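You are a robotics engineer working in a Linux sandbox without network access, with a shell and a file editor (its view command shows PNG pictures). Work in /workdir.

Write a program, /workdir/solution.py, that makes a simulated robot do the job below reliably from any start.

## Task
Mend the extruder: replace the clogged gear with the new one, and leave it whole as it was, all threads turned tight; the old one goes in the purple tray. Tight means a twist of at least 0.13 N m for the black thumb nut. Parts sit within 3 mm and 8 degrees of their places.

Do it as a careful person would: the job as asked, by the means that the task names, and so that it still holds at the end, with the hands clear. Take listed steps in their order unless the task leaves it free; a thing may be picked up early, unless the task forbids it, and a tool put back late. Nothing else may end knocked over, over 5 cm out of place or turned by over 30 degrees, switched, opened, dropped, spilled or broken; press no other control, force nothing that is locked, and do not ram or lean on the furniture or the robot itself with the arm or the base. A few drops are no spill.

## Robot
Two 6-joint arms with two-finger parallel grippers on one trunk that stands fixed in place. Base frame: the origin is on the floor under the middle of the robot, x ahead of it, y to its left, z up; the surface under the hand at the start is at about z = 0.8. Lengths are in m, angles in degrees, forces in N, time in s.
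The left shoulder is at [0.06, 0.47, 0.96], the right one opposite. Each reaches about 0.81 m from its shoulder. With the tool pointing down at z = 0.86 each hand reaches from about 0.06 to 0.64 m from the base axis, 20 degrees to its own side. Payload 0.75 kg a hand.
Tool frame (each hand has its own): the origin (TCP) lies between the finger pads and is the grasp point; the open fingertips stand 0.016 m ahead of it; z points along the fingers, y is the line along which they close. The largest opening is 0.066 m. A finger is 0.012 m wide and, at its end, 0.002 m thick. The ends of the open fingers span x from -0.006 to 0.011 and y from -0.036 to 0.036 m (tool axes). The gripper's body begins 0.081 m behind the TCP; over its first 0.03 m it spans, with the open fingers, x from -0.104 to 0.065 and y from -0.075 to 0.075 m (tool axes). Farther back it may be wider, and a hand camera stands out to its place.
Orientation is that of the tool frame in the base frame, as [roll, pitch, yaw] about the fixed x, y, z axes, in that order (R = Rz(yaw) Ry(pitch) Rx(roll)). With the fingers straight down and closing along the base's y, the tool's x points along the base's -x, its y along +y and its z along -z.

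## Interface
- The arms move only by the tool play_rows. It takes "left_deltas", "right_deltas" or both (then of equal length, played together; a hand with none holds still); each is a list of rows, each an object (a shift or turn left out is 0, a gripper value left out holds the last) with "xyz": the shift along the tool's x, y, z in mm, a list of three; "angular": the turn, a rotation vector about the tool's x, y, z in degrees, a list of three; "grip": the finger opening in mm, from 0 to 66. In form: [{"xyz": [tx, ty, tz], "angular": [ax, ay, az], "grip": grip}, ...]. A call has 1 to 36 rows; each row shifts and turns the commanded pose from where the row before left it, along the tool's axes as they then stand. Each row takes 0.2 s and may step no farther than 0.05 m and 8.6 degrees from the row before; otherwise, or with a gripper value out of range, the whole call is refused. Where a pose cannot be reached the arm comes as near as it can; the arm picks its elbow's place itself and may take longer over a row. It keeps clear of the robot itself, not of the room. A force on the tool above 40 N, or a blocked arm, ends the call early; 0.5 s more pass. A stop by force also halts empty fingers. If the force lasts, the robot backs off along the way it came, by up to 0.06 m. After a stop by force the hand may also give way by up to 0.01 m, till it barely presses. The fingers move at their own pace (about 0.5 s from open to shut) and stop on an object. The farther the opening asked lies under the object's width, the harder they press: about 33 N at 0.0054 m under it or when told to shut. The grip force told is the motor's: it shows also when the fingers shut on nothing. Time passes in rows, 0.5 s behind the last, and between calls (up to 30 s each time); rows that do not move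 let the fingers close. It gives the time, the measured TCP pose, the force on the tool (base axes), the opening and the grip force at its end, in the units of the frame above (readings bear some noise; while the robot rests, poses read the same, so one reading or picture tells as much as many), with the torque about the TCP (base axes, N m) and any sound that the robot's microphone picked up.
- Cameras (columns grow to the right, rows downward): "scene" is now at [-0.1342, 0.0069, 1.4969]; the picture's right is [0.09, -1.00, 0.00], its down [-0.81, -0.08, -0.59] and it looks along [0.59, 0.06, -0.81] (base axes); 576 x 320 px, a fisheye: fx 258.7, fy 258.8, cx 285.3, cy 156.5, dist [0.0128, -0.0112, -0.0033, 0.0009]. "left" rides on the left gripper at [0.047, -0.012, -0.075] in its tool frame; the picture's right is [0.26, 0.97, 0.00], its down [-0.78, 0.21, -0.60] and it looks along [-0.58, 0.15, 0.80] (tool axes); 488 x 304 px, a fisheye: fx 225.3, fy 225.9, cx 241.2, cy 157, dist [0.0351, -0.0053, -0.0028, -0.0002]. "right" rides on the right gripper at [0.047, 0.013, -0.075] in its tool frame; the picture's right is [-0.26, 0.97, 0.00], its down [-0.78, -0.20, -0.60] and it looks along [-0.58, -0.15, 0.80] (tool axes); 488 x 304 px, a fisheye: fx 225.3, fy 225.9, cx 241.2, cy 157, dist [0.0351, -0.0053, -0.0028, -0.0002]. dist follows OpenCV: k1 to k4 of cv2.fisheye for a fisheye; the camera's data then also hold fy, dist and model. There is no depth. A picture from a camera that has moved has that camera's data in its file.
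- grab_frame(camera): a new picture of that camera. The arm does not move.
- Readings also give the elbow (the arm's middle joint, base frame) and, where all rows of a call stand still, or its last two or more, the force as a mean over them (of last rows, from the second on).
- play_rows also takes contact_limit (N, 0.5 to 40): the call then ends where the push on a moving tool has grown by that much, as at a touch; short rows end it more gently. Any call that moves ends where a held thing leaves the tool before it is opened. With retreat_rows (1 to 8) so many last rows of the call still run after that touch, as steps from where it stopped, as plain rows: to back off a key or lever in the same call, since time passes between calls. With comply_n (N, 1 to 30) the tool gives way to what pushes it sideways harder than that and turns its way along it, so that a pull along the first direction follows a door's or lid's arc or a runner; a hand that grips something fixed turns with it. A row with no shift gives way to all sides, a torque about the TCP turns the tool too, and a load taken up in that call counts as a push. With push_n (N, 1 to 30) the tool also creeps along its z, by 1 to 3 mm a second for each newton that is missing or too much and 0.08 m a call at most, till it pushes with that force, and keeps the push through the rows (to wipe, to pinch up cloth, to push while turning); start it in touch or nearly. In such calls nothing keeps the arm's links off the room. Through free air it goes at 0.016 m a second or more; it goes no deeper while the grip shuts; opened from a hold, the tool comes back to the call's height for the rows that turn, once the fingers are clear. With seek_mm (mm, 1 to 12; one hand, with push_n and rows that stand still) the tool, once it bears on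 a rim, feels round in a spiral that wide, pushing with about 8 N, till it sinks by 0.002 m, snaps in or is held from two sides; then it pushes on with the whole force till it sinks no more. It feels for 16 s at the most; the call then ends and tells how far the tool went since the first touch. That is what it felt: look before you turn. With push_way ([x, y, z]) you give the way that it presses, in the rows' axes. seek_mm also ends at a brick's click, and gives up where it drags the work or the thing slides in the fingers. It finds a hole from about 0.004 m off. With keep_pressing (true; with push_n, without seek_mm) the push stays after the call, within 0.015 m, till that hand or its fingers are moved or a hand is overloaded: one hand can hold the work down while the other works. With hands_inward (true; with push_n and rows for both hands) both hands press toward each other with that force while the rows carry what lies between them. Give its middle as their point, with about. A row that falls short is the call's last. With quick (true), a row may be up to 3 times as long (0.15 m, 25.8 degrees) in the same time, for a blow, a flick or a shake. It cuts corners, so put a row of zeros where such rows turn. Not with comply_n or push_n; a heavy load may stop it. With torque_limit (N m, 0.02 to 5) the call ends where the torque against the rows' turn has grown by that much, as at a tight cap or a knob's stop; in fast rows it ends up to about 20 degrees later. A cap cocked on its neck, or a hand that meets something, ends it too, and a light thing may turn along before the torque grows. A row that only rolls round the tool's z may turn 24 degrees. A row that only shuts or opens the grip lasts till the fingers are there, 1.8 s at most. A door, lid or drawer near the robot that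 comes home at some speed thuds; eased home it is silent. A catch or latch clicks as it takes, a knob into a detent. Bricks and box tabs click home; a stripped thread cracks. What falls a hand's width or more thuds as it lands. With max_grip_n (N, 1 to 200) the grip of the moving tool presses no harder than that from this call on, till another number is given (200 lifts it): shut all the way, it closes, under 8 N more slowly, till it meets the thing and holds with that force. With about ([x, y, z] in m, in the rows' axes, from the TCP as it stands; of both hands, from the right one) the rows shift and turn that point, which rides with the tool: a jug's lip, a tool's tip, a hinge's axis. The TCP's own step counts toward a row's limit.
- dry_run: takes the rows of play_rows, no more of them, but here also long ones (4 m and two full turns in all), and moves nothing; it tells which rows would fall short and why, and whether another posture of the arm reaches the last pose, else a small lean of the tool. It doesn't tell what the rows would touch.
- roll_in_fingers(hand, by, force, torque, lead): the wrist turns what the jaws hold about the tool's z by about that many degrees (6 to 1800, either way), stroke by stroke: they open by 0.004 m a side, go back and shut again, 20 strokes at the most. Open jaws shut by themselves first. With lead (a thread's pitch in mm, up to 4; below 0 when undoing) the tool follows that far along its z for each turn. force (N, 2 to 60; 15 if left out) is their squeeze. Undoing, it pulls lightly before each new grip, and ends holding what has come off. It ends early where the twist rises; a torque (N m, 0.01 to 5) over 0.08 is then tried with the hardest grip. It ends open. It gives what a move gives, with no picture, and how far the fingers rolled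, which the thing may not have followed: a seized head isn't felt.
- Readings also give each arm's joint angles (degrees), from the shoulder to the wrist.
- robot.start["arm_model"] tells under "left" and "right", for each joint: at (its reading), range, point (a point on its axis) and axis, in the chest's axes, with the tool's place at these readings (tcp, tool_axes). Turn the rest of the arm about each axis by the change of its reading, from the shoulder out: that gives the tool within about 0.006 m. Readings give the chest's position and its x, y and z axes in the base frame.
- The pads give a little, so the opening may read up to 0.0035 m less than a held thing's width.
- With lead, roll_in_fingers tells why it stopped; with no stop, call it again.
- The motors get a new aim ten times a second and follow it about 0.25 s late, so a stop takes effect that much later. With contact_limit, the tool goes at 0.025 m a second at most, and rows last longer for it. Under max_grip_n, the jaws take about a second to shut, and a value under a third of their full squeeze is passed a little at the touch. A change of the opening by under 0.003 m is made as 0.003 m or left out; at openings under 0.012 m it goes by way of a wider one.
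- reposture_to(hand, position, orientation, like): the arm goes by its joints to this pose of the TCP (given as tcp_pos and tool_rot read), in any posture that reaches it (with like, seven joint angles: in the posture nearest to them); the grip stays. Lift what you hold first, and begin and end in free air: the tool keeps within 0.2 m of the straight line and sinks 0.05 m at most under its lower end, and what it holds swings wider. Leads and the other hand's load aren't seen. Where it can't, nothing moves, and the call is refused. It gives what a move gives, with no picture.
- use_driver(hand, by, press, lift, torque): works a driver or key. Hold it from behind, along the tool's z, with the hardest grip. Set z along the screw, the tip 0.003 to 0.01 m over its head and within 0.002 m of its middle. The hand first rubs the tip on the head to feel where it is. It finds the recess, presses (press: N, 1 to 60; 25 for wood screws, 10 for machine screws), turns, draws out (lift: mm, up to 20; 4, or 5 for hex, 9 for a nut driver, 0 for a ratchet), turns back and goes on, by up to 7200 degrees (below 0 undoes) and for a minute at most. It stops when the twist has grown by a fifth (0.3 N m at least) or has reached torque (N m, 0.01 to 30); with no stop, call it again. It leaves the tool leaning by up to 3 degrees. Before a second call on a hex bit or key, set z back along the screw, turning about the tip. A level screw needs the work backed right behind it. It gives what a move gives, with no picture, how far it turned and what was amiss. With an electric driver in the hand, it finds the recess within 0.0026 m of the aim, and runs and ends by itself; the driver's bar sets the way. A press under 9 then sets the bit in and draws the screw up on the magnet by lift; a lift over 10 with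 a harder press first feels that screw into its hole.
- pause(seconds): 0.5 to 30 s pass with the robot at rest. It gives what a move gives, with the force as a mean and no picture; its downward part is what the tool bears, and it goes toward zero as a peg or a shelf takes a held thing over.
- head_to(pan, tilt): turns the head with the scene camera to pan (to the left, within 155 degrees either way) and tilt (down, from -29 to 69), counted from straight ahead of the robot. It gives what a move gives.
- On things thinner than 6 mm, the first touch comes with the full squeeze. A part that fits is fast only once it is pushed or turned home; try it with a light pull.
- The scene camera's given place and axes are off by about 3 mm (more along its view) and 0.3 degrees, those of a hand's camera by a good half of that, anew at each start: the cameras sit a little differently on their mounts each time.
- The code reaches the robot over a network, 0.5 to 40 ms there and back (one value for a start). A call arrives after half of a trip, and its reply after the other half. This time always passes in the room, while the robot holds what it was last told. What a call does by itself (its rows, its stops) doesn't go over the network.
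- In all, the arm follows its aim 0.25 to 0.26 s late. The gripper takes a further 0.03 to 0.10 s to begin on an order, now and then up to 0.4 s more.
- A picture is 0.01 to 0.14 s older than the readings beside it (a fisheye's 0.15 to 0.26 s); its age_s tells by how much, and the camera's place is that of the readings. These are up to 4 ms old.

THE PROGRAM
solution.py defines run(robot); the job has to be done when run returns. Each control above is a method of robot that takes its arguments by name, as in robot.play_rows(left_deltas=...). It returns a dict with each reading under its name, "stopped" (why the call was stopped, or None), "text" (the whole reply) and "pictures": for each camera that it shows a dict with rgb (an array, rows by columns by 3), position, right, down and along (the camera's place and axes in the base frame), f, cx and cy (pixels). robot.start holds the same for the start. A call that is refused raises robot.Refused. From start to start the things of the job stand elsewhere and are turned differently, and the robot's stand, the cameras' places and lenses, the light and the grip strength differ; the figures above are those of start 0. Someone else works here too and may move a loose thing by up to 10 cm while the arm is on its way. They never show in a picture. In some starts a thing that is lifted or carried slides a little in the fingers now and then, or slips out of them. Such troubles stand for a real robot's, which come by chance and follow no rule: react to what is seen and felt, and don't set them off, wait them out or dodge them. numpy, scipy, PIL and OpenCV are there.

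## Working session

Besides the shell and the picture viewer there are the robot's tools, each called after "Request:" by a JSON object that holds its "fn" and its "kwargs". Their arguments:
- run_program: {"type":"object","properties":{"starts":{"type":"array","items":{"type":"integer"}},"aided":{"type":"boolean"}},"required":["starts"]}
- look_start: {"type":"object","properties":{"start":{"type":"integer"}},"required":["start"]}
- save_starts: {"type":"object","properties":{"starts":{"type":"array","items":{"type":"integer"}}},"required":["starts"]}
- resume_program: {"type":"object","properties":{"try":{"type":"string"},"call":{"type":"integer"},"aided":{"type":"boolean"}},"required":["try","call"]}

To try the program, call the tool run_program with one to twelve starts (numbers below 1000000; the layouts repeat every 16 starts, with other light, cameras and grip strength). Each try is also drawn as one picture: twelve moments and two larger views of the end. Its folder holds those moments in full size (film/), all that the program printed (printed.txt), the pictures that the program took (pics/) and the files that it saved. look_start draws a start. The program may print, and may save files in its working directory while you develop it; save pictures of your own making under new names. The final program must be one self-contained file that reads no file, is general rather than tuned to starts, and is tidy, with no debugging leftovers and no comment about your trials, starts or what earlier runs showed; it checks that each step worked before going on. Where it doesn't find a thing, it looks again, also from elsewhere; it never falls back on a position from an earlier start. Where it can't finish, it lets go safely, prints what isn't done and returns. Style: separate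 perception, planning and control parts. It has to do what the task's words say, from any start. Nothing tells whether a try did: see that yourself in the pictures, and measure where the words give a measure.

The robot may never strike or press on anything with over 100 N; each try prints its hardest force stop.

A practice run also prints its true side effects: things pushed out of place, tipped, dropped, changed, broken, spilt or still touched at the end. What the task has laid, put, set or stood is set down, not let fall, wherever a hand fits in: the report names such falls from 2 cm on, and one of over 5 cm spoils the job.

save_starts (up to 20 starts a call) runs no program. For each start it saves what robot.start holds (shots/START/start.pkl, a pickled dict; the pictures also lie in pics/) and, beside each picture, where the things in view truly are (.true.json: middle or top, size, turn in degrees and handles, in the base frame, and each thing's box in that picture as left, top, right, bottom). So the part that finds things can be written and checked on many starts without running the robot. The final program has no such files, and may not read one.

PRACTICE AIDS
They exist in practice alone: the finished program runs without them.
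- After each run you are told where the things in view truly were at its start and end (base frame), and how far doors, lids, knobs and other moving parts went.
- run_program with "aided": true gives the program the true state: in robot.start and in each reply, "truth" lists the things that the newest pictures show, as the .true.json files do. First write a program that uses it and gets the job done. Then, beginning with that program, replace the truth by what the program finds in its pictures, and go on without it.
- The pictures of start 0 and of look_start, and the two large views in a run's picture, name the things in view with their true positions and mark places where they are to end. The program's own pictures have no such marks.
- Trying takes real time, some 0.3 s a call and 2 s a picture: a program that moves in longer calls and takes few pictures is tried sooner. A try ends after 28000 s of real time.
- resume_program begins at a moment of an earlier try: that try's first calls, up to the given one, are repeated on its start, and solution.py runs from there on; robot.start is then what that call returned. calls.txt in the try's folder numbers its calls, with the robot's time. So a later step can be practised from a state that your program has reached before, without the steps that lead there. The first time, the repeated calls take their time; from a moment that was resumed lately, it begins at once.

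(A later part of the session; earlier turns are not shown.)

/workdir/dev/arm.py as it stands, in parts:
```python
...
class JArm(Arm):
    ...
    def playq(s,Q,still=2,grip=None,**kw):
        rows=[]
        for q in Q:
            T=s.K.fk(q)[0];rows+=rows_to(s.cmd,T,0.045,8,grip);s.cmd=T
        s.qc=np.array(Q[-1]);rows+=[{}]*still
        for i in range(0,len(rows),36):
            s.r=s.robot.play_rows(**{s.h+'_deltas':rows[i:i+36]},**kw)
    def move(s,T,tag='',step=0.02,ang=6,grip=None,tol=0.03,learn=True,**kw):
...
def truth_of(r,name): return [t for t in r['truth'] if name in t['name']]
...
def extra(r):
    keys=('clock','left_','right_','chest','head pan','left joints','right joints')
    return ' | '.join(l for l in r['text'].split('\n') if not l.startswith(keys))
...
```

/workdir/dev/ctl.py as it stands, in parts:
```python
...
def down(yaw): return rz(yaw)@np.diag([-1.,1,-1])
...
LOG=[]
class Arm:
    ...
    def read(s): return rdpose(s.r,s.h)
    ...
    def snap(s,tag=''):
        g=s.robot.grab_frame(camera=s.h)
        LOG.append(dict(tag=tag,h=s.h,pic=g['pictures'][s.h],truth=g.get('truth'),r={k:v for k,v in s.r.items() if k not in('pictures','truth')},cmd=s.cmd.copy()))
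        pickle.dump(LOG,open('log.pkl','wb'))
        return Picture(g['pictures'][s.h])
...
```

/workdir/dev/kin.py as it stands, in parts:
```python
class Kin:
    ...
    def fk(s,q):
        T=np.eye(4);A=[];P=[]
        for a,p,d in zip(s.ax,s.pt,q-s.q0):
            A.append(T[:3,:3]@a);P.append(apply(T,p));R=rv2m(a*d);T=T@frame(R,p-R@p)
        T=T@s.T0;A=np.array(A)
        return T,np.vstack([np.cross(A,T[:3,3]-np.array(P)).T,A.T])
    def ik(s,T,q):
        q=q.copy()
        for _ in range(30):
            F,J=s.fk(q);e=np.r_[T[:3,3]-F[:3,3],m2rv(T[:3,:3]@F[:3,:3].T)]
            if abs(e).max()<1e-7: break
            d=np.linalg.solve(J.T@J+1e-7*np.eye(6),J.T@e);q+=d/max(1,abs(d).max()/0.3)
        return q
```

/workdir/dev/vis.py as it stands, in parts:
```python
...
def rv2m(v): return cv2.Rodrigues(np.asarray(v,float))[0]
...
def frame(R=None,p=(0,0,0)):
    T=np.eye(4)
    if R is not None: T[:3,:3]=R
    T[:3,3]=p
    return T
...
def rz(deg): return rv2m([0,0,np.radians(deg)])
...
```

```bash
cd /workdir && cat dev/kin.py dev/arm.py dev/e5.py dev/show.py dev/plot.py
```

```text
class Kin:
    def __init__(s,start,h):
        m=start['arm_model'][h];k=[i for i,a in enumerate(m['axis']) if np.any(a)]
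        s.k=k;s.q0=np.radians(np.array(m['at'])[k]);s.ax=unit(np.array(m['axis'],float)[k]);s.pt=np.array(m['point'])[k]+start['chest position']
        s.lim=np.radians(np.array(m['range'])[k])
        u,_,vt=np.linalg.svd(np.array(m['tool_axes']))
        s.T0=frame(u@vt,np.array(m['tcp'])+start['chest position'])
        R=Rot.from_euler('xyz',start[h+'_tool_rot'],degrees=True).as_matrix()
        if np.trace(s.T0[:3,:3].T@R)<np.trace(s.T0[:3,:3]@R): s.T0[:3,:3]=s.T0[:3,:3].T.copy()
    def fk(s,q):
        T=np.eye(4);A=[];P=[]
        for a,p,d in zip(s.ax,s.pt,q-s.q0):
            A.append(T[:3,:3]@a);P.append(apply(T,p));R=rv2m(a*d);T=T@frame(R,p-R@p)
        T=T@s.T0;A=np.array(A)
        return T,np.vstack([np.cross(A,T[:3,3]-np.array(P)).T,A.T])
    def ik(s,T,q):
        q=q.copy()
        for _ in range(30):
            F,J=s.fk(q);e=np.r_[T[:3,3]-F[:3,3],m2rv(T[:3,:3]@F[:3,:3].T)]
            if abs(e).max()<1e-7: break
            d=np.linalg.solve(J.T@J+1e-7*np.eye(6),J.T@e);q+=d/max(1,abs(d).max()/0.3)
        return q
np.set_printoptions(suppress=True,linewidth=200,precision=2)
class JArm(Arm):
    def __init__(s,robot,h):
        Arm.__init__(s,robot,h);s.K=Kin(robot.start if "arm_model" in robot.start else AM0,h)
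        s.edge=np.radians([[-.28,-1.25,-.35,-.15,-.4,-.35],[.28,.28,.6,.15,0,.35]])
        s.qc=s.q;s.learn=True
    @property
    def q(s):
        q=np.radians(np.array(s.r[s.h+'_joint angles'])[s.K.k]);T,J=s.K.fk(q);M=s.read
        W=np.r_[[1/0.07e-3]*3,[1/np.radians(0.04)]*3];w=1/np.radians(0.04)
        e=np.r_[M[:3,3]-T[:3,3],m2rv(M[:3,:3]@T[:3,:3].T)]
        return q+np.linalg.lstsq(np.vstack([W[:,None]*J,w*np.eye(6)]),np.r_[W*e,np.zeros(6)],rcond=None)[0]
    def playq(s,Q,still=2,grip=None,**kw):
        rows=[]
        for q in Q:
            T=s.K.fk(q)[0];rows+=rows_to(s.cmd,T,0.045,8,grip);s.cmd=T
        s.qc=np.array(Q[-1]);rows+=[{}]*still
        for i in range(0,len(rows),36):
            s.r=s.robot.play_rows(**{s.h+'_deltas':rows[i:i+36]},**kw)
    def move(s,T,tag='',step=0.02,ang=6,grip=None,tol=0.03,learn=True,**kw):
        A=s.read;q0=s.q;rv=m2rv(T[:3,:3]@A[:3,:3].T);dp=T[:3,3]-A[:3,3]
        n=int(max(1,np.ceil(np.linalg.norm(dp)/step),np.ceil(np.degrees(np.linalg.norm(rv))/ang)))
        Q=[];q=q0;off=s.qc-q0;last=q0.copy();sg=np.zeros(6)
        for i in range(1,n+1):
            q=s.K.ik(frame(rv2m(rv*i/n)@A[:3,:3],A[:3,3]+dp*i/n),q)
            m=abs(q-last)>np.radians(tol)
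            sg=np.where(m,np.sign(q-last),sg);last=np.where(m,q,last)
            off=np.where(sg>0,s.edge[1],np.where(sg<0,s.edge[0],s.edge.mean(0)))
            Q.append(q+off)
        s.playq(Q,grip=grip,**kw)
        q1=s.q;e=s.qc-q1
        if learn:
            for j in range(6):
                if sg[j]:
                    k=int(sg[j]>0)
                    if (q1[j]-q0[j])*sg[j]>np.radians(0.1) or (e[j]-s.edge[k,j])*sg[j]>0: s.edge[k,j]+=0.7*(e[j]-s.edge[k,j])
        if tag is not None: print(tag,s.h[0],'miss',perr(s.read,T).round(1),'dq',np.degrees(q-q0).round(2),'qerr',np.degrees(q1-q).round(2),'e',np.degrees(e),s.r['stopped'] or '')
        MOVES.append(dict(h=s.h,q0=q0,q1=q1,qt=q,qc=s.qc,sg=sg,F=s.r[s.h+'_contact_force'],Tq=s.r[s.h+'_ft_torque'],tag=tag,qr=s.r[s.h+'_joint angles']))
MOVES=[]
def _absorb(s,r,tag=''):
    s.r=r
    print('   >>',tag,extra(r))
    if 'commanded pose is now the measured' in r['text'] or tag: 
        s.cmd=s.read;s.qc=s.q
    s.note(tag)
JArm.absorb=_absorb
def _settle(s,T,tol=0.6,n=5,tag='settle',**kw):
    for i in range(n):
        s.move(T,None,**kw);e=perr(s.read,T)
        if np.hypot(e[0],e[1])<tol and abs(e[2])<1.5*tol: break
    print(tag,i+1,e.round(1))
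JArm.settle=_settle
def wait(s,n=2): s.r=s.robot.play_rows(**{s.h+'_deltas':[{}]*n})
def truth_of(r,name): return [t for t in r['truth'] if name in t['name']]
def brief(r):
    return ' '.join('%s%s y%d t%d'%(t['name'][:1]+t['name'][-4:],(np.array(t['centre'])*1000).round().astype(int)-[0,0,800],t['yaw'],t['tilt']) for t in r.get('truth',[]) if any(n in t['name'] for n in ('gear','nut','extruder'))).replace('  ',' ')
def extra(r):
    keys=('clock','left_','right_','chest','head pan','left joints','right joints')
    return ' | '.join(l for l in r['text'].split('\n') if not l.startswith(keys))
def _rows(s,rs,tag='',**kw):
    h=s.h
    s.r=r=s.robot.play_rows(**{h+'_deltas':rs},**kw)
    print(tag,r['clock'],np.round(s.read[:3,3]*1000,1),'J6',r[h+'_joint angles'][6],'F',r[h+'_contact_force'],'Tz',r[h+'_ft_torque'][2],r[h+'_width'],r[h+'_finger_force'],extra(r),'\n      ',brief(r))
JArm.rows=_rows
def run(robot):
    L=JArm(robot,'left')
    L.cmd=frame(rv2m(-np.radians([.8,1.1,-.2]))@L.read[:3,:3],L.read[:3,3]+[.0008,.001,.0089]);L.qc=L.K.ik(L.cmd,L.q)
    L.rows([{'grip':0}],'grip',max_grip_n=200)
    D=[]
    def to(q,tag):
        L.playq([(L.qc+q)/2,q],still=3);r=L.r
        m=truth_of(r,'extruder cover')[0]
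        D.append((L.qc.copy(),L.q,r['left_mean force'],r['left_ft_torque']))
        print(tag,'e',np.degrees(L.qc-L.q),'q',np.degrees(L.q-q0),'F',r['left_mean force'],r['left_ft_torque'],m['centre'],m['yaw'],m['tilt'])
    q0=L.q;J=L.K.fk(q0)[1]
    print(J)
    base=q0+np.radians([0,-.5,.15,0,-.2,0])
    to(base,'0')
    Kj=np.array([100,200,150,20,40,10.])
    def dq(F): return J.T@np.r_[F,0,0,0]/Kj
    for f in (5,10,15,20): to(base+dq([0,0,-f]),f'fz{f}')
    b=base+dq([0,0,-20])
    for j,a in ((0,.7),(1,.5),(2,.7),(3,1.5),(4,1.2),(5,1)):
        for s in (1,-1,0): to(b+np.eye(6)[j]*np.radians(a*s),f'j{j+1} {a*s}')
    pickle.dump((J,D),open('stiff.pkl','wb'))
import sys,pickle,cv2,numpy as np
sys.path.insert(0,'dev')
from plot import grid
L=pickle.load(open(sys.argv[1]+'/log.pkl','rb'))
idx=eval('np.arange(len(L))[%s]'%sys.argv[2]) if len(sys.argv)>2 else range(len(L))
x0,y0,x1,y1,sc,n=eval(sys.argv[3]) if len(sys.argv)>3 else (140,20,340,200,1.9,4)
ims=[]
for i in idx:
    im=(255*(L[i]['pic']['rgb'][y0:y1,x0:x1,::-1]/255.)**0.7).astype(np.uint8)
    im=cv2.resize(im,None,fx=sc,fy=sc,interpolation=cv2.INTER_CUBIC)
    cv2.putText(im,'%d %s'%(i,L[i]['tag']),(3,14),0,.5,(0,255,255));ims.append(im)
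cv2.imwrite('dev/a.png',grid(ims,n))
import numpy as np,cv2
def plot(series,w=520,h=380,title='',xr=None,yr=None,line=False):
    im=np.full((h,w,3),255,np.uint8);cols=[(200,0,0),(0,0,220),(0,150,0),(0,140,255),(160,0,160),(0,0,0),(150,150,0)]
    X=np.concatenate([np.asarray(s[0],float) for s in series]);Y=np.concatenate([np.asarray(s[1],float) for s in series])
    xr=xr or (X.min(),X.max()+1e-9);yr=yr or (Y.min(),Y.max()+1e-9)
    f=lambda x,y:(int(45+(x-xr[0])/(xr[1]-xr[0])*(w-55)),int(h-22-(y-yr[0])/(yr[1]-yr[0])*(h-42)))
    def ticks(a,b):
        st=10**np.floor(np.log10((b-a)/3));st*=1 if (b-a)/st<9 else 2 if (b-a)/st<18 else 5
        return np.arange(np.ceil(a/st),np.floor(b/st)+1)*st
    for x in ticks(*xr): cv2.line(im,f(x,yr[0]),f(x,yr[1]),(220,220,220));cv2.putText(im,'%g'%round(x,6),(f(x,0)[0]-10,h-6),0,.4,(0,0,0))
    for y in ticks(*yr): cv2.line(im,f(xr[0],y),f(xr[1],y),(220,220,220));cv2.putText(im,'%g'%round(y,6),(2,f(0,y)[1]+4),0,.4,(0,0,0))
    for s,c in zip(series,cols*9):
        P=[f(x,y) for x,y in zip(s[0],s[1])]
        for p in P: cv2.circle(im,p,2,c,-1)
        if line: cv2.polylines(im,[np.array(P,np.int32)],False,c)
    cv2.putText(im,title,(50,14),0,.5,(0,0,0));return im
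def grid(ims,n):
    ims=list(ims)
    while len(ims)%n: ims.append(np.zeros_like(ims[0]))
    return np.vstack([np.hstack(ims[i:i+n]) for i in range(0,len(ims),n)])
```

View /workdir/start0/pics/000_scene.png

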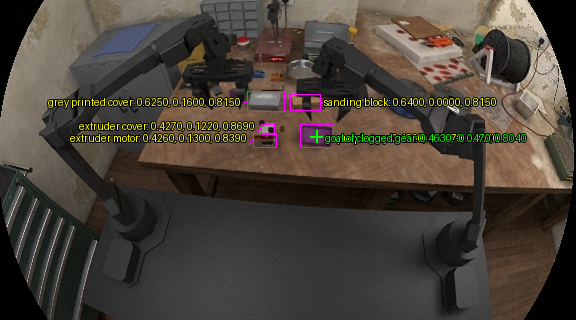

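```bash
cd /workdir && ls runs/006_start0 runs/010_start0 && cat runs/006_start0/calls.txt | cut -c1-220 | head -40; cat shots/0/pics/000_scene.true.json | python3 -c "
import json,sys
d=json.load(sys.stdin)
for t in (d if isinstance(d,list) else d.get('things',d)): print(t)
"; cat runs/010_start0/printed.txt | cut -c1-260
```

```text
runs/006_start0:
calls.txt
film
film.png
log.pkl
pics
printed.txt
solution.py

runs/010_start0:
calls.txt
film
film.png
printed.txt
solution.py
stiff.pkl
1 3.6 s play_rows
2 6.5 s play_rows
3 8.2 s play_rows
4 8.2 s grab_frame
5 9.7 s play_rows
6 10.8 s play_rows
7 11.9 s play_rows
8 13.0 s play_rows
9 14.2 s play_rows
10 14.2 s grab_frame
11 15.3 s play_rows
12 15.3 s grab_frame
13 16.5 s play_rows
14 17.6 s play_rows
15 18.7 s play_rows
16 19.9 s play_rows
17 21.0 s play_rows
18 21.0 s grab_frame
19 22.9 s play_rows
20 23.0 s grab_frame
21 106.7 s roll_in_fingers
22 107.6 s play_rows
23 107.6 s grab_frame
24 142.9 s roll_in_fingers
25 143.9 s play_rows
26 143.9 s grab_frame
27 178.2 s roll_in_fingers
28 179.1 s play_rows
29 179.1 s grab_frame
30 216.7 s roll_in_fingers
31 217.6 s play_rows
32 217.6 s grab_frame
{'name': 'extruder motor', 'centre': [0.426, 0.13, 0.839], 'size': [0.042, 0.074, 0.078], 'yaw': -174.0, 'tilt': 0, 'foot_top_z': [0.8, 0.878], 'box': [253, 133, 276, 147]}
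{'name': 'new gear', 'centre': [0.485, 0.076, 0.81], 'size': [0.015, 0.015, 0.02], 'yaw': 22.0, 'tilt': 0, 'foot_top_z': [0.8, 0.82]}
{'name': 'extruder cover', 'centre': [0.427, 0.122, 0.869], 'size': [0.042, 0.042, 0.008], 'yaw': -174.0, 'tilt': 0, 'foot_top_z': [0.865, 0.873], 'box': [261, 124, 274, 134]}
{'name': 'black thumb nut', 'centre': [0.441, 0.139, 0.88], 'size': [0.02, 0.02, 0.013], 'yaw': -174.0, 'tilt': 0, 'foot_top_z': [0.873, 0.886]}
{'name': 'black thumb nut', 'centre': [0.413, 0.105, 0.88], 'size': [0.02, 0.02, 0.013], 'yaw': -174.0, 'tilt': 0, 'foot_top_z': [0.873, 0.886]}
{'name': 'worn tray', 'top': [0.463, -0.047, 0.804], 'size': [0.104, 0.074], 'yaw': -92.0}
{'name': 'purple tray', 'centre': [0.463, -0.047, 0.811], 'size': [0.11, 0.08, 0.022], 'yaw': -92.0, 'tilt': 0, 'foot_top_z': [0.8, 0.822], 'box': [300, 124, 333, 147]}
{'name': 'sanding block', 'centre': [0.64, 0.0, 0.815], 'size': [0.11, 0.062, 0.03], 'yaw': -75.0, 'tilt': 0, 'foot_top_z': [0.8, 0.83], 'box': [290, 94, 320, 110]}
{'name': 'grey printed cover', 'centre': [0.625, 0.16, 0.815], 'size': [0.15, 0.08, 0.03], 'yaw': -90.0, 'tilt': 0, 'foot_top_z': [0.8, 0.83], 'box': [247, 91, 284, 111]}
grip 24.2 [416.4 111.3 895.8] J6 42.8 F [0.7, -0.3, 0.3] Tz 0.0 0.0187 33.0  
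       eotor[425 130 39] y-173 t0 ngear[485 76 10] y22 t0 eover[426 122 69] y-173 t0 b nut[440 139 80] y-173 t0 b nut[413 104 80] y-173 t0 cgear[426 122 54] y-173 t0
[[-0.36 -0.05 -0.19 -0.14 -0.14 -0.  ]
 [-0.36  0.05  0.19 -0.14  0.14  0.  ]
 [-0.   -0.51 -0.28  0.    0.01  0.  ]
 [ 0.    0.71  0.71 -0.69  0.7   0.04]
 [ 0.    0.71  0.71  0.68  0.71 -0.02]
 [-1.    0.    0.    0.25 -0.01  1.  ]]
0 e [-0.01 -0.49  0.17 -0.04 -0.29 -0.  ] q [ 0.01 -0.01 -0.02  0.04  0.09  0.  ] F [-2.59, 2.45, 0.35] [-0.03, -0.04, 0.02] [0.426, 0.122, 0.869] -173.0 0
fz5 e [-0.05  0.25  0.64 -0.06 -0.26 -0.02] q [ 0.05 -0.02  0.05  0.03 -0.    0.02] F [-0.01, -0.64, 3.76] [-0.04, -0.11, 0.02] [0.426, 0.121, 0.869] -173.0 0
fz10 e [-0.06  0.94  1.27 -0.1  -0.39 -0.03] q [ 0.06  0.01 -0.04  0.04  0.08  0.03] F [-2.07, 1.37, 10.53] [0.0, -0.1, 0.0] [0.426, 0.121, 0.869] -173.0 0
fz15 e [-0.08  1.71  1.73 -0.05 -0.38  0.  ] q [ 0.08 -0.03  0.04 -0.04  0.   -0.  ] F [-0.57, 0.36, 17.2] [-0.03, -0.04, -0.01] [0.426, 0.121, 0.869] -173.0 0
fz20 e [-0.1   2.43  2.26 -0.04 -0.44 -0.01] q [ 0.1  -0.03  0.04 -0.09  0.    0.01] F [-0.4, -0.37, 23.13] [0.01, -0.15, 0.01] [0.426, 0.121, 0.869] -173.0 0
j1 0.7 e [ 0.55  2.44  2.24  0.09 -0.45  0.  ] q [ 0.15 -0.04  0.06 -0.22  0.01 -0.  ] F [0.49, 0.7, 22.78] [-0.05, 0.01, 0.0] [0.426, 0.121, 0.869] -173.0 0
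j1 -0.7 e [-0.76  2.41  2.26 -0.15 -0.43  0.12] q [ 0.06 -0.01  0.05  0.02 -0.01 -0.12] F [-0.76, -0.65, 23.3] [-0.03, -0.09, -0.1] [0.426, 0.121, 0.869] -173.0 0
j1 0.0 e [-0.03  2.4   2.28 -0.23 -0.5   0.1 ] q [ 0.03  0.    0.02  0.1   0.07 -0.1 ] F [-0.45, 0.05, 21.81] [-0.03, 0.0, 0.0] [0.426, 0.121, 0.869] -173.0 0
j2 0.5 e [-0.06  2.89  2.26 -0.19 -0.42  0.13] q [ 0.06  0.01  0.05  0.07 -0.02 -0.13] F [0.33, -0.38, 27.92] [0.07, 0.05, -0.02] [0.426, 0.121, 0.869] -173.0 0
j2 -0.5 e [-0.07  1.94  2.15 -0.15 -0.35  0.12] q [ 0.07 -0.04  0.15  0.02 -0.09 -0.12] F [2.27, -2.68, 20.43] [0.07, -0.02, -0.05] [0.426, 0.121, 0.869] -173.0 0
j2 0.0 e [-0.07  2.55  1.97 -0.15 -0.14  0.12] q [ 0.07 -0.15  0.33  0.02 -0.3  -0.12] F [-0.36, 0.2, 21.89] [0.03, -0.03, -0.07] [0.425, 0.121, 0.869] -173.0 0
j3 0.7 e [-0.07  2.6   2.56 -0.12 -0.01  0.11] q [ 0.07 -0.2   0.45 -0.01 -0.42 -0.11] F [2.58, -2.68, 25.37] [0.0, -0.08, 0.01] [0.425, 0.121, 0.869] -173.0 0
j3 -0.7 e [-0.08  2.42  1.45 -0.12 -0.31  0.11] q [ 0.08 -0.02  0.16 -0.01 -0.13 -0.11] F [-2.61, 2.36, 20.04] [0.02, 0.0, -0.03] [0.425, 0.121, 0.869] -173.0 0
j3 0.0 e [-0.1   2.42  2.15 -0.04 -0.33  0.09] q [ 0.1  -0.02  0.16 -0.09 -0.1  -0.09] F [0.26, -0.1, 22.48] [-0.06, -0.02, -0.04] [0.425, 0.121, 0.869] -173.0 0
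j4 1.5 e [ 0.28  2.4   2.12  0.46 -0.34  0.09] q [-0.28 -0.01  0.19  0.91 -0.1  -0.09] F [2.36, 0.3, 22.99] [0.19, -0.03, -0.03] [0.425, 0.121, 0.869] -173.0 0
j4 -1.5 e [-0.54  2.4   2.07 -0.52 -0.2   0.1 ] q [ 0.54 -0.    0.24 -1.11 -0.23 -0.1 ] F [0.7, -3.09, 21.87] [-0.04, 0.07, -0.04] [0.425, 0.121, 0.869] -173.0 0
j4 0.0 e [-0.19  2.39  2.06  0.08 -0.21  0.18] q [ 0.19  0.01  0.25 -0.21 -0.22 -0.18] F [0.57, -0.31, 22.59] [0.01, -0.17, -0.05] [0.425, 0.121, 0.869] -173.0 0
j5 1.2 e [-0.14  2.39  2.04 -0.03  0.93  0.17] q [ 0.14  0.01  0.27 -0.1  -0.17 -0.17] F [3.98, -4.26, 21.31] [-0.01, -0.15, 0.0] [0.425, 0.122, 0.869] -173.0 0
j5 -1.2 e [-0.15  2.34  2.07 -0.04 -1.23  0.16] q [ 0.15  0.05  0.24 -0.09 -0.4  -0.16] F [-1.96, 1.57, 25.04] [0.21, 0.18, -0.04] [0.425, 0.121, 0.869] -173.0 0
j5 0.0 e [-0.16  2.34  2.08 -0.01 -0.23  0.06] q [ 0.16  0.06  0.23 -0.12 -0.21 -0.06] F [-0.56, 0.19, 21.26] [-0.01, 0.02, 0.03] [0.425, 0.122, 0.869] -173.0 0
j6 1 e [-0.1   2.31  2.06 -0.13 -0.15  0.61] q [ 0.1   0.08  0.25  0.   -0.28  0.39] F [0.55, -0.43, 22.93] [0.18, -0.05, -0.07] [0.425, 0.122, 0.869] -173.0 0
j6 -1 e [-0.09  2.31  2.04 -0.14 -0.13 -0.29] q [ 0.09  0.09  0.26  0.02 -0.3  -0.71] F [1.85, -1.81, 23.31] [0.16, 0.03, -0.01] [0.425, 0.121, 0.869] -173.0 0
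j6 0 e [-0.07  2.24  2.17 -0.2  -0.32  0.58] q [ 0.07  0.16  0.14  0.07 -0.11 -0.58] F [-1.03, 0.81, 20.59] [-0.04, -0.09, -0.01] [0.425, 0.122, 0.869] -173.0 0
```

```bash
cd /workdir && cat > dev/e6.py <<'EOF'
KP=np.array([43,265,227,10.4,37.1,10.4])
def run(robot):
    L=JArm(robot,'left')
    L.cmd=frame(rv2m(-np.radians([.8,1.1,-.2]))@L.read[:3,:3],L.read[:3,3]+[.0008,.001,.0089]);L.qc=L.K.ik(L.cmd,L.q)
    mid=np.radians([0,-.5,.15,0,-.2,0])
    u=np.array([.585,.81,0])
    def st():
        r=L.r;m=truth_of(r,'extruder cover')[0];n=min(truth_of(r,'nut'),key=lambda t:t['centre'][0])
        return m,n
    def show(tag):
        m,n=st();r=L.r
        print(tag,'e6 %.2f tau %.2f Tz %.2f'%(np.degrees(L.qc-L.q)[5],(L.qc-L.q)[5]*10.4,r['left_ft_torque'][2]),'F',np.round(r['left_contact_force']),'z %.1f'%(L.read[2,3]*1000),'J6 %.1f'%np.degrees(L.q[5]),'rel',(n['yaw']-m['yaw']+180)%360-180,'m',m['yaw'],m['tilt'],m['centre'][:2],[x for x in extra(r).split('|') if 'sound' in x or 'crack' in x])
    z0=L.read[2,3]
    for fz,fl,roll in ((14,3.5,0),(18,5,0),(18,5,55),(22,7,0)):
        L.playq([L.qc+np.radians([0,0,0,0,0,roll])*k/8 for k in range(1,9)] if roll else [L.qc],still=1)
        L.rows([{'grip':0},{}],'grip',max_grip_n=200)
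        q0=L.q;J=L.K.fk(q0)[1]
        b=q0+mid+J.T@np.r_[u*fl+[0,0,-fz],0,0,0]/KP
        L.playq([(L.qc+b)/2,b],still=2);show(f'push {fz} {fl}')
        m0=st()[0]['yaw']
        for a in range(6,70,6):
            L.playq([b-np.eye(6)[5]*np.radians(a)],still=2);show(f'  {a}')
            if abs(st()[0]['yaw']-m0)>4: break
        back=(st()[1]['yaw']-st()[0]['yaw']+180)%360-180
        for k in (0.2,0.4,0.7,1):
            L.playq([b-np.eye(6)[5]*np.radians(a+(back-5)*k)],still=2);show('  back')
        q=L.q;L.playq([q+mid],still=1);L.rows([{'grip':34},{}],'open')
        T=L.read;T[2,3]=z0
        L.settle(T)
        L.playq([L.qc+np.eye(6)[5]*(np.radians(42.8)-L.q[5])*k/8 for k in range(1,9)])
EOF
cat dev/vis.py dev/ctl.py dev/am.py dev/kin.py dev/arm.py dev/e6.py > solution.py
```

```text
(no output)
```

Request:
{"fn": "resume_program", "kwargs": {"try": "006_start0", "call": 19, "aided": true}}

```text
start 0: the program ran to its end; ended at 97 s after 60 calls; force stops 0; side effects: none; picture: runs/011_start0/film.png
truly, at the start (base frame, m): extruder motor middle [0.426, 0.13, 0.839], turned -174.0 degrees; new gear middle [0.485, 0.076, 0.81], turned 22.0 degrees; extruder cover middle [0.427, 0.122, 0.869], turned -174.0 degrees; black thumb nut middle [0.441, 0.139, 0.88], turned -174.0 degrees; black thumb nut middle [0.413, 0.105, 0.88], turned -174.0 degrees; worn tray top [0.463, -0.047, 0.804], turned -92.0 degrees; purple tray middle [0.463, -0.047, 0.811], turned -92.0 degrees; sanding block middle [0.64, 0.0, 0.815], turned -75.0 degrees; grey printed cover middle [0.625, 0.16, 0.815], turned -90.0 degrees
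truly, at the end (base frame, m): extruder motor middle [0.508, 0.21, 0.839], turned 158.0 degrees; new gear middle [0.485, 0.076, 0.81], turned 22.0 degrees; extruder cover middle [0.505, 0.202, 0.869], turned 158.0 degrees; black thumb nut middle [0.525, 0.21, 0.88], turned 158.0 degrees; black thumb nut middle [0.485, 0.193, 0.88], turned 163.0 degrees; clogged gear middle [0.505, 0.201, 0.854], turned 158.0 degrees; worn tray top [0.463, -0.047, 0.804], turned -92.0 degrees; grey printed cover middle [0.625, 0.16, 0.815], turned -90.0 degrees; green misprint middle [0.68, 0.245, 0.817], turned -90.0 degrees; purple tray middle [0.463, -0.047, 0.811], turned -92.0 degrees; hex key middle [0.72, 0.14, 0.802], turned -85.0 degrees; sanding block middle [0.64, 0.0, 0.815], turned -75.0 degrees; brass insert of the orange mount middle [0.79, 0.13, 0.824], slid to 0.0 (shut 0.0, open 0.01); orange printed mount middle [0.79, 0.13, 0.81], turned -90.0 degrees; brass insert of the blue mount middle [0.81, 0.22, 0.824], slid to 0.0 (shut 0.0, open 0.01); blue printed mount middle [0.81, 0.22, 0.81], turned -90.0 degrees
truly, parts that move: brass insert of the orange mount slides from 0 (shut) to 10 (open) mm: 0 at the start, 0 to 0 on the way, 0 at the end; kitchen scale tare button slides from 0 (shut) to 2 (open) mm: -0 at the start, -0 to -0 on the way, -0 at the end; brass insert of the blue mount slides from 0 (shut) to 10 (open) mm: 0 at the start, 0 to 0 on the way, 0 at the end
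y170 t0
settle 2 [-0.3 -0.3  0.1 -0.1  0.2  0.1]
grip 57.9 [448.7 148.5 897.7] J6 98.1 F [0.9, -0.4, -1.3] Tz -0.02 0.0189 33.4  
       eotor[466 166 39] y170 t0 ngear[485 76 10] y22 t0 eover[465 157 69] y170 t0 b nut[483 170 80] y170 t0 b nut[447 145 80] y177 t0 cgear[465 157 54] y170 t0
push 18 5 e6 0.02 tau 0.00 Tz 0.00 F [-1. -7. 16.] z 897.0 J6 98.1 rel 6.0 m 171.0 0 [0.477, 0.172] []
  6 e6 -0.27 tau -0.05 Tz 0.06 F [-4. -4. 14.] z 896.9 J6 92.4 rel 3.0 m 169.0 0 [0.477, 0.173] []
  12 e6 -0.12 tau -0.02 Tz 0.08 F [-4. -2. 15.] z 896.7 J6 86.2 rel 1.0 m 165.0 0 [0.48, 0.175] []
  back e6 0.69 tau 0.12 Tz -0.07 F [-5. -2. 14.] z 896.7 J6 86.2 rel 1.0 m 165.0 0 [0.48, 0.175] []
  back e6 0.52 tau 0.09 Tz -0.10 F [-5. -1. 14.] z 896.8 J6 87.2 rel 2.0 m 165.0 0 [0.48, 0.175] []
  back e6 0.48 tau 0.09 Tz -0.07 F [-4. -1. 14.] z 896.8 J6 88.4 rel 3.0 m 165.0 0 [0.48, 0.175] []
  back e6 0.49 tau 0.09 Tz -0.05 F [-4. -2. 14.] z 896.7 J6 89.6 rel 4.0 m 165.0 0 [0.48, 0.175] []
open 68.0 [461.9 166.4 896.6] J6 89.6 F [-0.5, 0.4, -0.2] Tz 0.02 0.0338 0.0  
       eotor[483 183 39] y165 t0 ngear[485 76 10] y22 t0 eover[480 175 69] y165 t0 b nut[499 186 80] y165 t0 b nut[461 164 80] y169 t0 cgear[480 175 54] y165 t0
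settle 5 [-1.6  1.4 -1.2  0.3  0.4  0.1]
grip 78.2 [459.9 167.3 894.6] J6 42.6 F [1.7, -1.3, 0.4] Tz 0.01 0.0189 32.7  
       eotor[483 183 39] y165 t1 ngear[485 76 10] y22 t0 eover[480 174 69] y165 t1 b nut[499 185 80] y165 t1 b nut[461 162 80] y170 t1 cgear[480 173 54] y166 t1
push 22 7 e6 0.10 tau 0.02 Tz -0.04 F [-2. -6. 17.] z 893.8 J6 42.5 rel 5.0 m 166.0 0 [0.501, 0.199] []
  6 e6 -0.01 tau -0.00 Tz 0.07 F [-5. -2. 17.] z 893.5 J6 36.6 rel 3.0 m 162.0 0 [0.502, 0.201] []
  12 e6 -0.07 tau -0.01 Tz 0.08 F [-3. -3. 17.] z 893.5 J6 30.7 rel 1.0 m 158.0 0 [0.505, 0.201] []
  back e6 0.58 tau 0.10 Tz -0.10 F [-3. -2. 18.] z 893.5 J6 30.8 rel 1.0 m 158.0 0 [0.505, 0.202] []
  back e6 0.82 tau 0.15 Tz -0.09 F [-4. -2. 16.] z 893.5 J6 31.4 rel 2.0 m 158.0 0 [0.505, 0.202] []
  back e6 0.72 tau 0.13 Tz -0.07 F [-4. -1. 17.] z 893.5 J6 32.7 rel 3.0 m 158.0 0 [0.505, 0.202] []
  back e6 0.59 tau 0.11 Tz -0.16 F [-4. -4. 16.] z 893.4 J6 34.0 rel 5.0 m 158.0 0 [0.505, 0.202] []
open 88.7 [482.6 197.5 893.5] J6 34.0 F [-0.3, 0.5, -0.2] Tz 0.0 0.0343 0.0  
       eotor[508 210 39] y158 t0 ngear[485 76 10] y22 t0 eover[505 202 69] y158 t0 b nut[525 210 80] y158 t0 b nut[485 193 80] y163 t0 cgear[505 201 54] y158 t0
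settle 5 [-1.   0.7 -1.   0.2  0.4  0. ]
```

```bash
cd /workdir && head -32 runs/011_start0/printed.txt | cut -c1-200
```

```text
grip 24.8 [416.5 111.4 895.9] J6 42.8 F [1.2, -1.6, 0.0] Tz 0.07 0.0187 33.1  
       eotor[425 130 39] y-173 t0 ngear[485 76 10] y22 t0 eover[426 122 69] y-173 t0 b nut[440 139 80] y-173 t0 b nut[413 105 80] y-173 t0 cgear[426 122 54] y-173 t0
push 14 3.5 e6 0.01 tau 0.00 Tz 0.02 F [-3. -3. 13.] z 895.7 J6 42.8 rel 1.0 m -173.0 0 [0.438, 0.134] []
  6 e6 -0.21 tau -0.04 Tz 0.09 F [-3. -2. 13.] z 895.5 J6 37.0 rel -1.0 m -177.0 0 [0.441, 0.135] []
  12 e6 -0.40 tau -0.07 Tz 0.09 F [-4.  1. 12.] z 895.8 J6 31.2 rel -1.0 m 178.0 0 [0.444, 0.136] []
  back e6 0.50 tau 0.09 Tz -0.04 F [-5.  1. 10.] z 895.8 J6 31.5 rel -1.0 m 178.0 0 [0.444, 0.136] []
  back e6 0.46 tau 0.08 Tz -0.06 F [-5.  0. 12.] z 895.8 J6 32.7 rel 0.0 m 178.0 0 [0.444, 0.136] []
  back e6 0.74 tau 0.13 Tz -0.10 F [-3. -2. 12.] z 895.5 J6 34.3 rel 2.0 m 178.0 0 [0.444, 0.136] []
  back e6 0.50 tau 0.09 Tz -0.08 F [-6.  1. 11.] z 895.6 J6 36.3 rel 4.0 m 178.0 0 [0.444, 0.136] []
open 35.1 [430.8 127.3 895.6] J6 36.4 F [-0.3, 1.2, -0.4] Tz 0.01 0.0337 0.0  
       eotor[444 145 39] y178 t0 ngear[485 76 10] y22 t0 eover[444 136 69] y178 t0 b nut[460 151 80] y178 t0 b nut[428 122 80] y-178 t0 cgear[444 136 54] y178 t0
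settle 1 [ 0.1 -0.1 -0.1  0.   0.   0. ]
grip 40.7 [429.4 127.5 896.2] J6 42.6 F [-4.9, 3.5, -0.6] Tz -0.06 0.0189 33.1  
       eotor[443 146 40] y178 t1 ngear[485 76 10] y22 t0 eover[443 137 70] y178 t1 b nut[459 151 80] y178 t1 b nut[427 122 80] y-178 t1 cgear[443 136 54] y178 t1
push 18 5 e6 0.32 tau 0.06 Tz 0.02 F [-2. -4. 14.] z 895.4 J6 42.3 rel 7.0 m 176.0 0 [0.461, 0.156] []
  6 e6 -0.33 tau -0.06 Tz 0.02 F [-3. -2. 15.] z 895.6 J6 36.9 rel 6.0 m 171.0 1 [0.464, 0.157] []
  back e6 -0.50 tau -0.09 Tz 0.04 F [-2. -3. 14.] z 895.6 J6 36.9 rel 7.0 m 170.0 0 [0.464, 0.157] []
  back e6 0.00 tau 0.00 Tz 0.04 F [-2. -5. 15.] z 895.5 J6 36.2 rel 6.0 m 170.0 0 [0.464, 0.157] []
  back e6 -0.29 tau -0.05 Tz -0.01 F [-2. -2. 15.] z 895.2 J6 36.2 rel 6.0 m 170.0 0 [0.464, 0.157] []
  back e6 -0.19 tau -0.03 Tz 0.06 F [-4. -0. 13.] z 895.2 J6 35.8 rel 6.0 m 170.0 0 [0.464, 0.157] []
open 49.7 [448.2 149.6 895.1] J6 35.7 F [0.7, -0.9, -0.3] Tz 0.01 0.0342 0.0  
       eotor[466 166 39] y170 t0 ngear[485 76 10] y22 t0 eover[464 158 69] y170 t0 b nut[482 170 80] y170 t0 b nut[446 145 80] y176 t0 cgear[464 157 54] y170 t0
settle 2 [-0.3 -0.3  0.1 -0.1  0.2  0.1]
grip 57.9 [448.7 148.5 897.7] J6 98.1 F [0.9, -0.4, -1.3] Tz -0.02 0.0189 33.4  
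       eotor[466 166 39] y170 t0 ngear[485 76 10] y22 t0 eover[465 157 69] y170 t0 b nut[483 170 80] y170 t0 b nut[447 145 80] y177 t0 cgear[465 157 54] y170 t0
push 18 5 e6 0.02 tau 0.00 Tz 0.00 F [-1. -7. 16.] z 897.0 J6 98.1 rel 6.0 m 171.0 0 [0.477, 0.172] []
  6 e6 -0.27 tau -0.05 Tz 0.06 F [-4. -4. 14.] z 896.9 J6 92.4 rel 3.0 m 169.0 0 [0.477, 0.173] []
  12 e6 -0.12 tau -0.02 Tz 0.08 F [-4. -2. 15.] z 896.7 J6 86.2 rel 1.0 m 165.0 0 [0.48, 0.175] []
  back e6 0.69 tau 0.12 Tz -0.07 F [-5. -2. 14.] z 896.7 J6 86.2 rel 1.0 m 165.0 0 [0.48, 0.175] []
  back e6 0.52 tau 0.09 Tz -0.10 F [-5. -1. 14.] z 896.8 J6 87.2 rel 2.0 m 165.0 0 [0.48, 0.175] []
  back e6 0.48 tau 0.09 Tz -0.07 F [-4. -1. 14.] z 896.8 J6 88.4 rel 3.0 m 165.0 0 [0.48, 0.175] []
  back e6 0.49 tau 0.09 Tz -0.05 F [-4. -2. 14.] z 896.7 J6 89.6 rel 4.0 m 165.0 0 [0.48, 0.175] []
```

View /workdir/runs/011_start0/film.png

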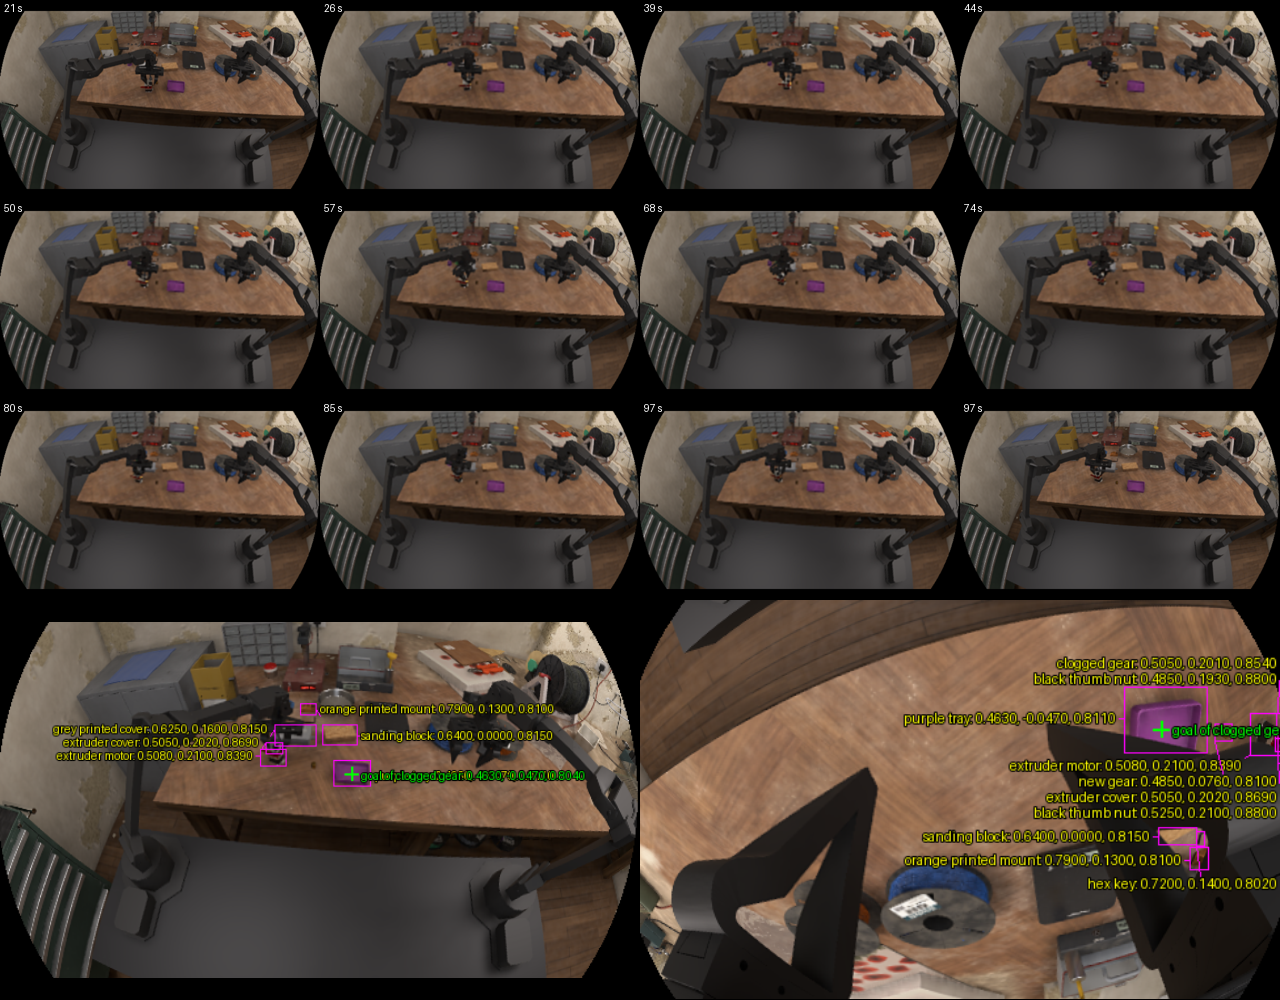

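```bash
cd /workdir && cat > dev/e7.py <<'EOF'
KP=np.array([43,265,227,10.4,37.1,10.4])
def run(robot):
    L=JArm(robot,'left')
    L.cmd=frame(rv2m(-np.radians([.8,1.1,-.2]))@L.read[:3,:3],L.read[:3,3]+[.0008,.001,.0089]);L.qc=L.K.ik(L.cmd,L.q)
    mid=np.radians([0,-.5,.15,0,-.2,0])
    u=np.array([.585,.81,0])
    def st():
        r=L.r;m=truth_of(r,'extruder cover')[0];n=min(truth_of(r,'nut'),key=lambda t:t['centre'][0])
        return m,n
    def show(tag):
        m,n=st();r=L.r
        print(tag,'e',np.degrees(L.qc-L.q),'F',np.round(r['left_mean force'],1),'T',r['left_ft_torque'],'p',(L.read[:3,3]*1000).round(1),'rel',(n['yaw']-m['yaw']+180)%360-180,'m',m['yaw'],m['tilt'],m['centre'][:2])
    L.rows([{'grip':0},{}],'grip',max_grip_n=200)
    q0=L.q;J=L.K.fk(q0)[1]
    def tgt(fz,fl): return q0+mid+J.T@np.r_[u*fl+[0,0,-fz],0,0,0]/KP
    for fz in (7,14,20):
        L.playq([tgt(fz,0)],still=3);show(f'fz {fz}')
    for fl in (.5,1,1.5,2,3,4):
        L.playq([tgt(20,fl)],still=4);show(f'fl {fl}')
        if st()[0]['centre'][1]>0.125: break
    b=L.qc;m0=st()[0]['yaw']
    for a in range(4,70,4):
        L.playq([b-np.eye(6)[5]*np.radians(a)],still=3);show(f'  {a}')
        if abs(st()[0]['yaw']-m0)>6: break
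EOF
cat dev/vis.py dev/ctl.py dev/am.py dev/kin.py dev/arm.py dev/e7.py > solution.py
```

```text
(no output)
```

Request:
{"fn": "resume_program", "kwargs": {"try": "006_start0", "call": 19, "aided": true}}

```text
start 0: the program ran to its end; ended at 41 s after 13 calls; force stops 0; side effects: extruder nut is still touched; picture: runs/012_start0/film.png
truly, at the start (base frame, m): extruder motor middle [0.426, 0.13, 0.839], turned -174.0 degrees; new gear middle [0.485, 0.076, 0.81], turned 22.0 degrees; extruder cover middle [0.427, 0.122, 0.869], turned -174.0 degrees; black thumb nut middle [0.441, 0.139, 0.88], turned -174.0 degrees; black thumb nut middle [0.413, 0.105, 0.88], turned -174.0 degrees; worn tray top [0.463, -0.047, 0.804], turned -92.0 degrees; purple tray middle [0.463, -0.047, 0.811], turned -92.0 degrees; sanding block middle [0.64, 0.0, 0.815], turned -75.0 degrees; grey printed cover middle [0.625, 0.16, 0.815], turned -90.0 degrees
truly, at the end (base frame, m): extruder motor middle [0.44, 0.143, 0.839], turned 180.0 degrees; new gear middle [0.485, 0.076, 0.81], turned 22.0 degrees; extruder cover middle [0.44, 0.134, 0.869], turned 180.0 degrees; black thumb nut middle [0.456, 0.15, 0.88], turned 180.0 degrees; black thumb nut middle [0.425, 0.119, 0.88], turned 177.0 degrees; clogged gear middle [0.44, 0.134, 0.854], turned 180.0 degrees; worn tray top [0.463, -0.047, 0.804], turned -92.0 degrees; purple tray middle [0.463, -0.047, 0.811], turned -92.0 degrees; grey printed cover middle [0.625, 0.16, 0.815], turned -90.0 degrees; sanding block middle [0.64, 0.0, 0.815], turned -75.0 degrees; green misprint middle [0.68, 0.245, 0.817], turned -90.0 degrees; hex key middle [0.72, 0.14, 0.802], turned -85.0 degrees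; purple misprint middle [0.66, 0.3, 0.818], turned -90.0 degrees; brass insert of the orange mount middle [0.79, 0.13, 0.824], slid to 0.0 (shut 0.0, open 0.01); orange printed mount middle [0.79, 0.13, 0.81], turned -90.0 degrees; brass insert of the blue mount middle [0.81, 0.22, 0.824], slid to 0.0 (shut 0.0, open 0.01)
truly, parts that move: brass insert of the orange mount slides from 0 (shut) to 10 (open) mm: 0 at the start, 0 to 0 on the way, 0 at the end; kitchen scale tare button slides from 0 (shut) to 2 (open) mm: -0 at the start, -0 to -0 on the way, -0 at the end; brass insert of the blue mount slides from 0 (shut) to 10 (open) mm: 0 at the start, 0 to 0 on the way, 0 at the end
grip 23.9 [416.4 111.3 895.8] J6 42.8 F [0.8, -0.3, 0.3] Tz 0.0 0.0187 33.0  
       eotor[425 130 39] y-173 t0 ngear[485 76 10] y22 t0 eover[426 122 69] y-173 t0 b nut[440 139 80] y-173 t0 b nut[413 104 80] y-173 t0 cgear[426 122 54] y-173 t0
fz 7 e [-0.04  0.25  0.68 -0.07 -0.45 -0.02] F [-3.   2.1  2. ] T [0.03, -0.04, 0.0] p [415.9 111.4 895.8] rel 0.0 m -173.0 0 [0.426, 0.122]
fz 14 e [-0.09  1.05  1.17 -0.04 -0.56 -0.01] F [-1.1  0.6 10.2] T [0.04, 0.11, -0.03] p [415.8 111.4 896.1] rel 0.0 m -173.0 0 [0.426, 0.122]
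fz 20 e [-0.1   1.7   1.61 -0.11 -0.63 -0.01] F [-1.   0.7 16.8] T [0.09, 0.0, 0.01] p [415.8 111.3 896.1] rel 0.0 m -173.0 0 [0.426, 0.122]
fl 0.5 e [-0.46  1.69  1.64 -0.53 -0.62  0.01] F [-3.2  1.  17.7] T [-0.04, 0.1, 0.06] p [415.9 111.3 896.1] rel 0.0 m -173.0 0 [0.426, 0.122]
fl 1 e [-0.81  1.69  1.62 -1.03 -0.52  0.1 ] F [-3.1 -1.2 18.2] T [0.08, 0.1, 0.04] p [416.  111.2 896. ] rel 0.0 m -173.0 0 [0.426, 0.122]
fl 1.5 e [-1.29  1.67  1.65 -1.15 -0.49  0.13] F [-3.7 -2.  17.5] T [-0.07, 0.14, 0.03] p [416.1 111.2 895.9] rel 0.0 m -173.0 0 [0.426, 0.122]
fl 2 e [-1.67  1.65  1.67 -1.51 -0.45  0.08] F [-4.2 -3.4 17.5] T [-0.07, 0.09, -0.03] p [416.3 111.2 895.8] rel 0.0 m -173.0 0 [0.426, 0.122]
fl 3 e [-2.45  1.53  1.83 -1.77 -0.63  0.09] F [-5.6 -4.4 15.6] T [-0.42, -0.09, -0.01] p [417.4 112.6 895.5] rel 0.0 m -173.0 0 [0.427, 0.124]
fl 4 e [-2.36  1.54  1.77 -1.26 -0.36  0.13] F [-3.8 -5.  16.8] T [-0.27, -0.04, 0.0] p [426.2 120.8 895.4] rel 1.0 m -173.0 0 [0.436, 0.132]
  4 e [-2.22  1.58  1.7  -1.17 -0.35 -0.41] F [-3.4 -3.5 17.3] T [-0.27, -0.04, 0.06] p [427.1 122.  895.4] rel 0.0 m -175.0 0 [0.438, 0.133]
  8 e [-2.12  1.56  1.7  -1.   -0.43 -0.48] F [-4.  -3.1 17. ] T [-0.31, -0.02, 0.05] p [427.9 123.3 895.2] rel -1.0 m -178.0 0 [0.439, 0.134]
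  12 e [-1.97  1.57  1.65 -0.97 -0.55 -0.3 ] F [-4.3 -2.3 16.8] T [-0.2, 0.03, 0.02] p [428.4 124.8 895.1] rel -3.0 m 180.0 0 [0.44, 0.134]
```

```bash
cd /workdir
cat > dev/e8.py <<'EOF'
def aim(bearing,pitch,roll=0):
    return rz(bearing)@rv2m([0,-np.radians(90-pitch),0])@down(0)@rz(roll)
def run(robot):
    R=JArm(robot,'right');L=JArm(robot,'left')
    print(np.degrees(R.K.lim))
    b=58;p=lambda d,z:[.06+d*np.cos(np.radians(b)),-.47+d*np.sin(np.radians(b)),z]
    L.move(frame(down(-60),[.30,.2,1.12]),'L',learn=False)
    R.move(frame(aim(b,90),p(.47,1.03)),'a',learn=False)
    R.move(frame(aim(b,0),p(.6,.95)),'b',learn=False)
    print(R.r['right_joint angles'])
    def pics(tag):
        L.r=R.r;L.snap(tag);g=robot.grab_frame(camera='scene');LOG.append(dict(tag=tag,h='scene',pic=g['pictures']['scene']));R.snap(tag)
    R.move(frame(aim(b,0,90),p(.6,.95)),'c',learn=False);pics('roll90')
    R.move(frame(aim(b,0,0),p(.6,.95)),'d',learn=False);pics('roll0')
    R.move(frame(aim(b,0,0),p(.6,.89)),'e',learn=False)
    for z in (.875,.86,.85,.84,.83,.82):
        R.move(frame(aim(b,0,0),p(.6,z)),'z%.3f'%z,learn=False);print(R.r['right_contact_force'],R.r['right_ft_torque'])
        if R.r['right_contact_force'][2]>10 or R.r['stopped']: break
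    pics('low')
    R.move(frame(aim(b,0,0),p(.6,.95)),'up',learn=False)
EOF
cat dev/vis.py dev/ctl.py dev/am.py dev/kin.py dev/arm.py dev/e8.py > solution.py
```

```text
(no output)
```

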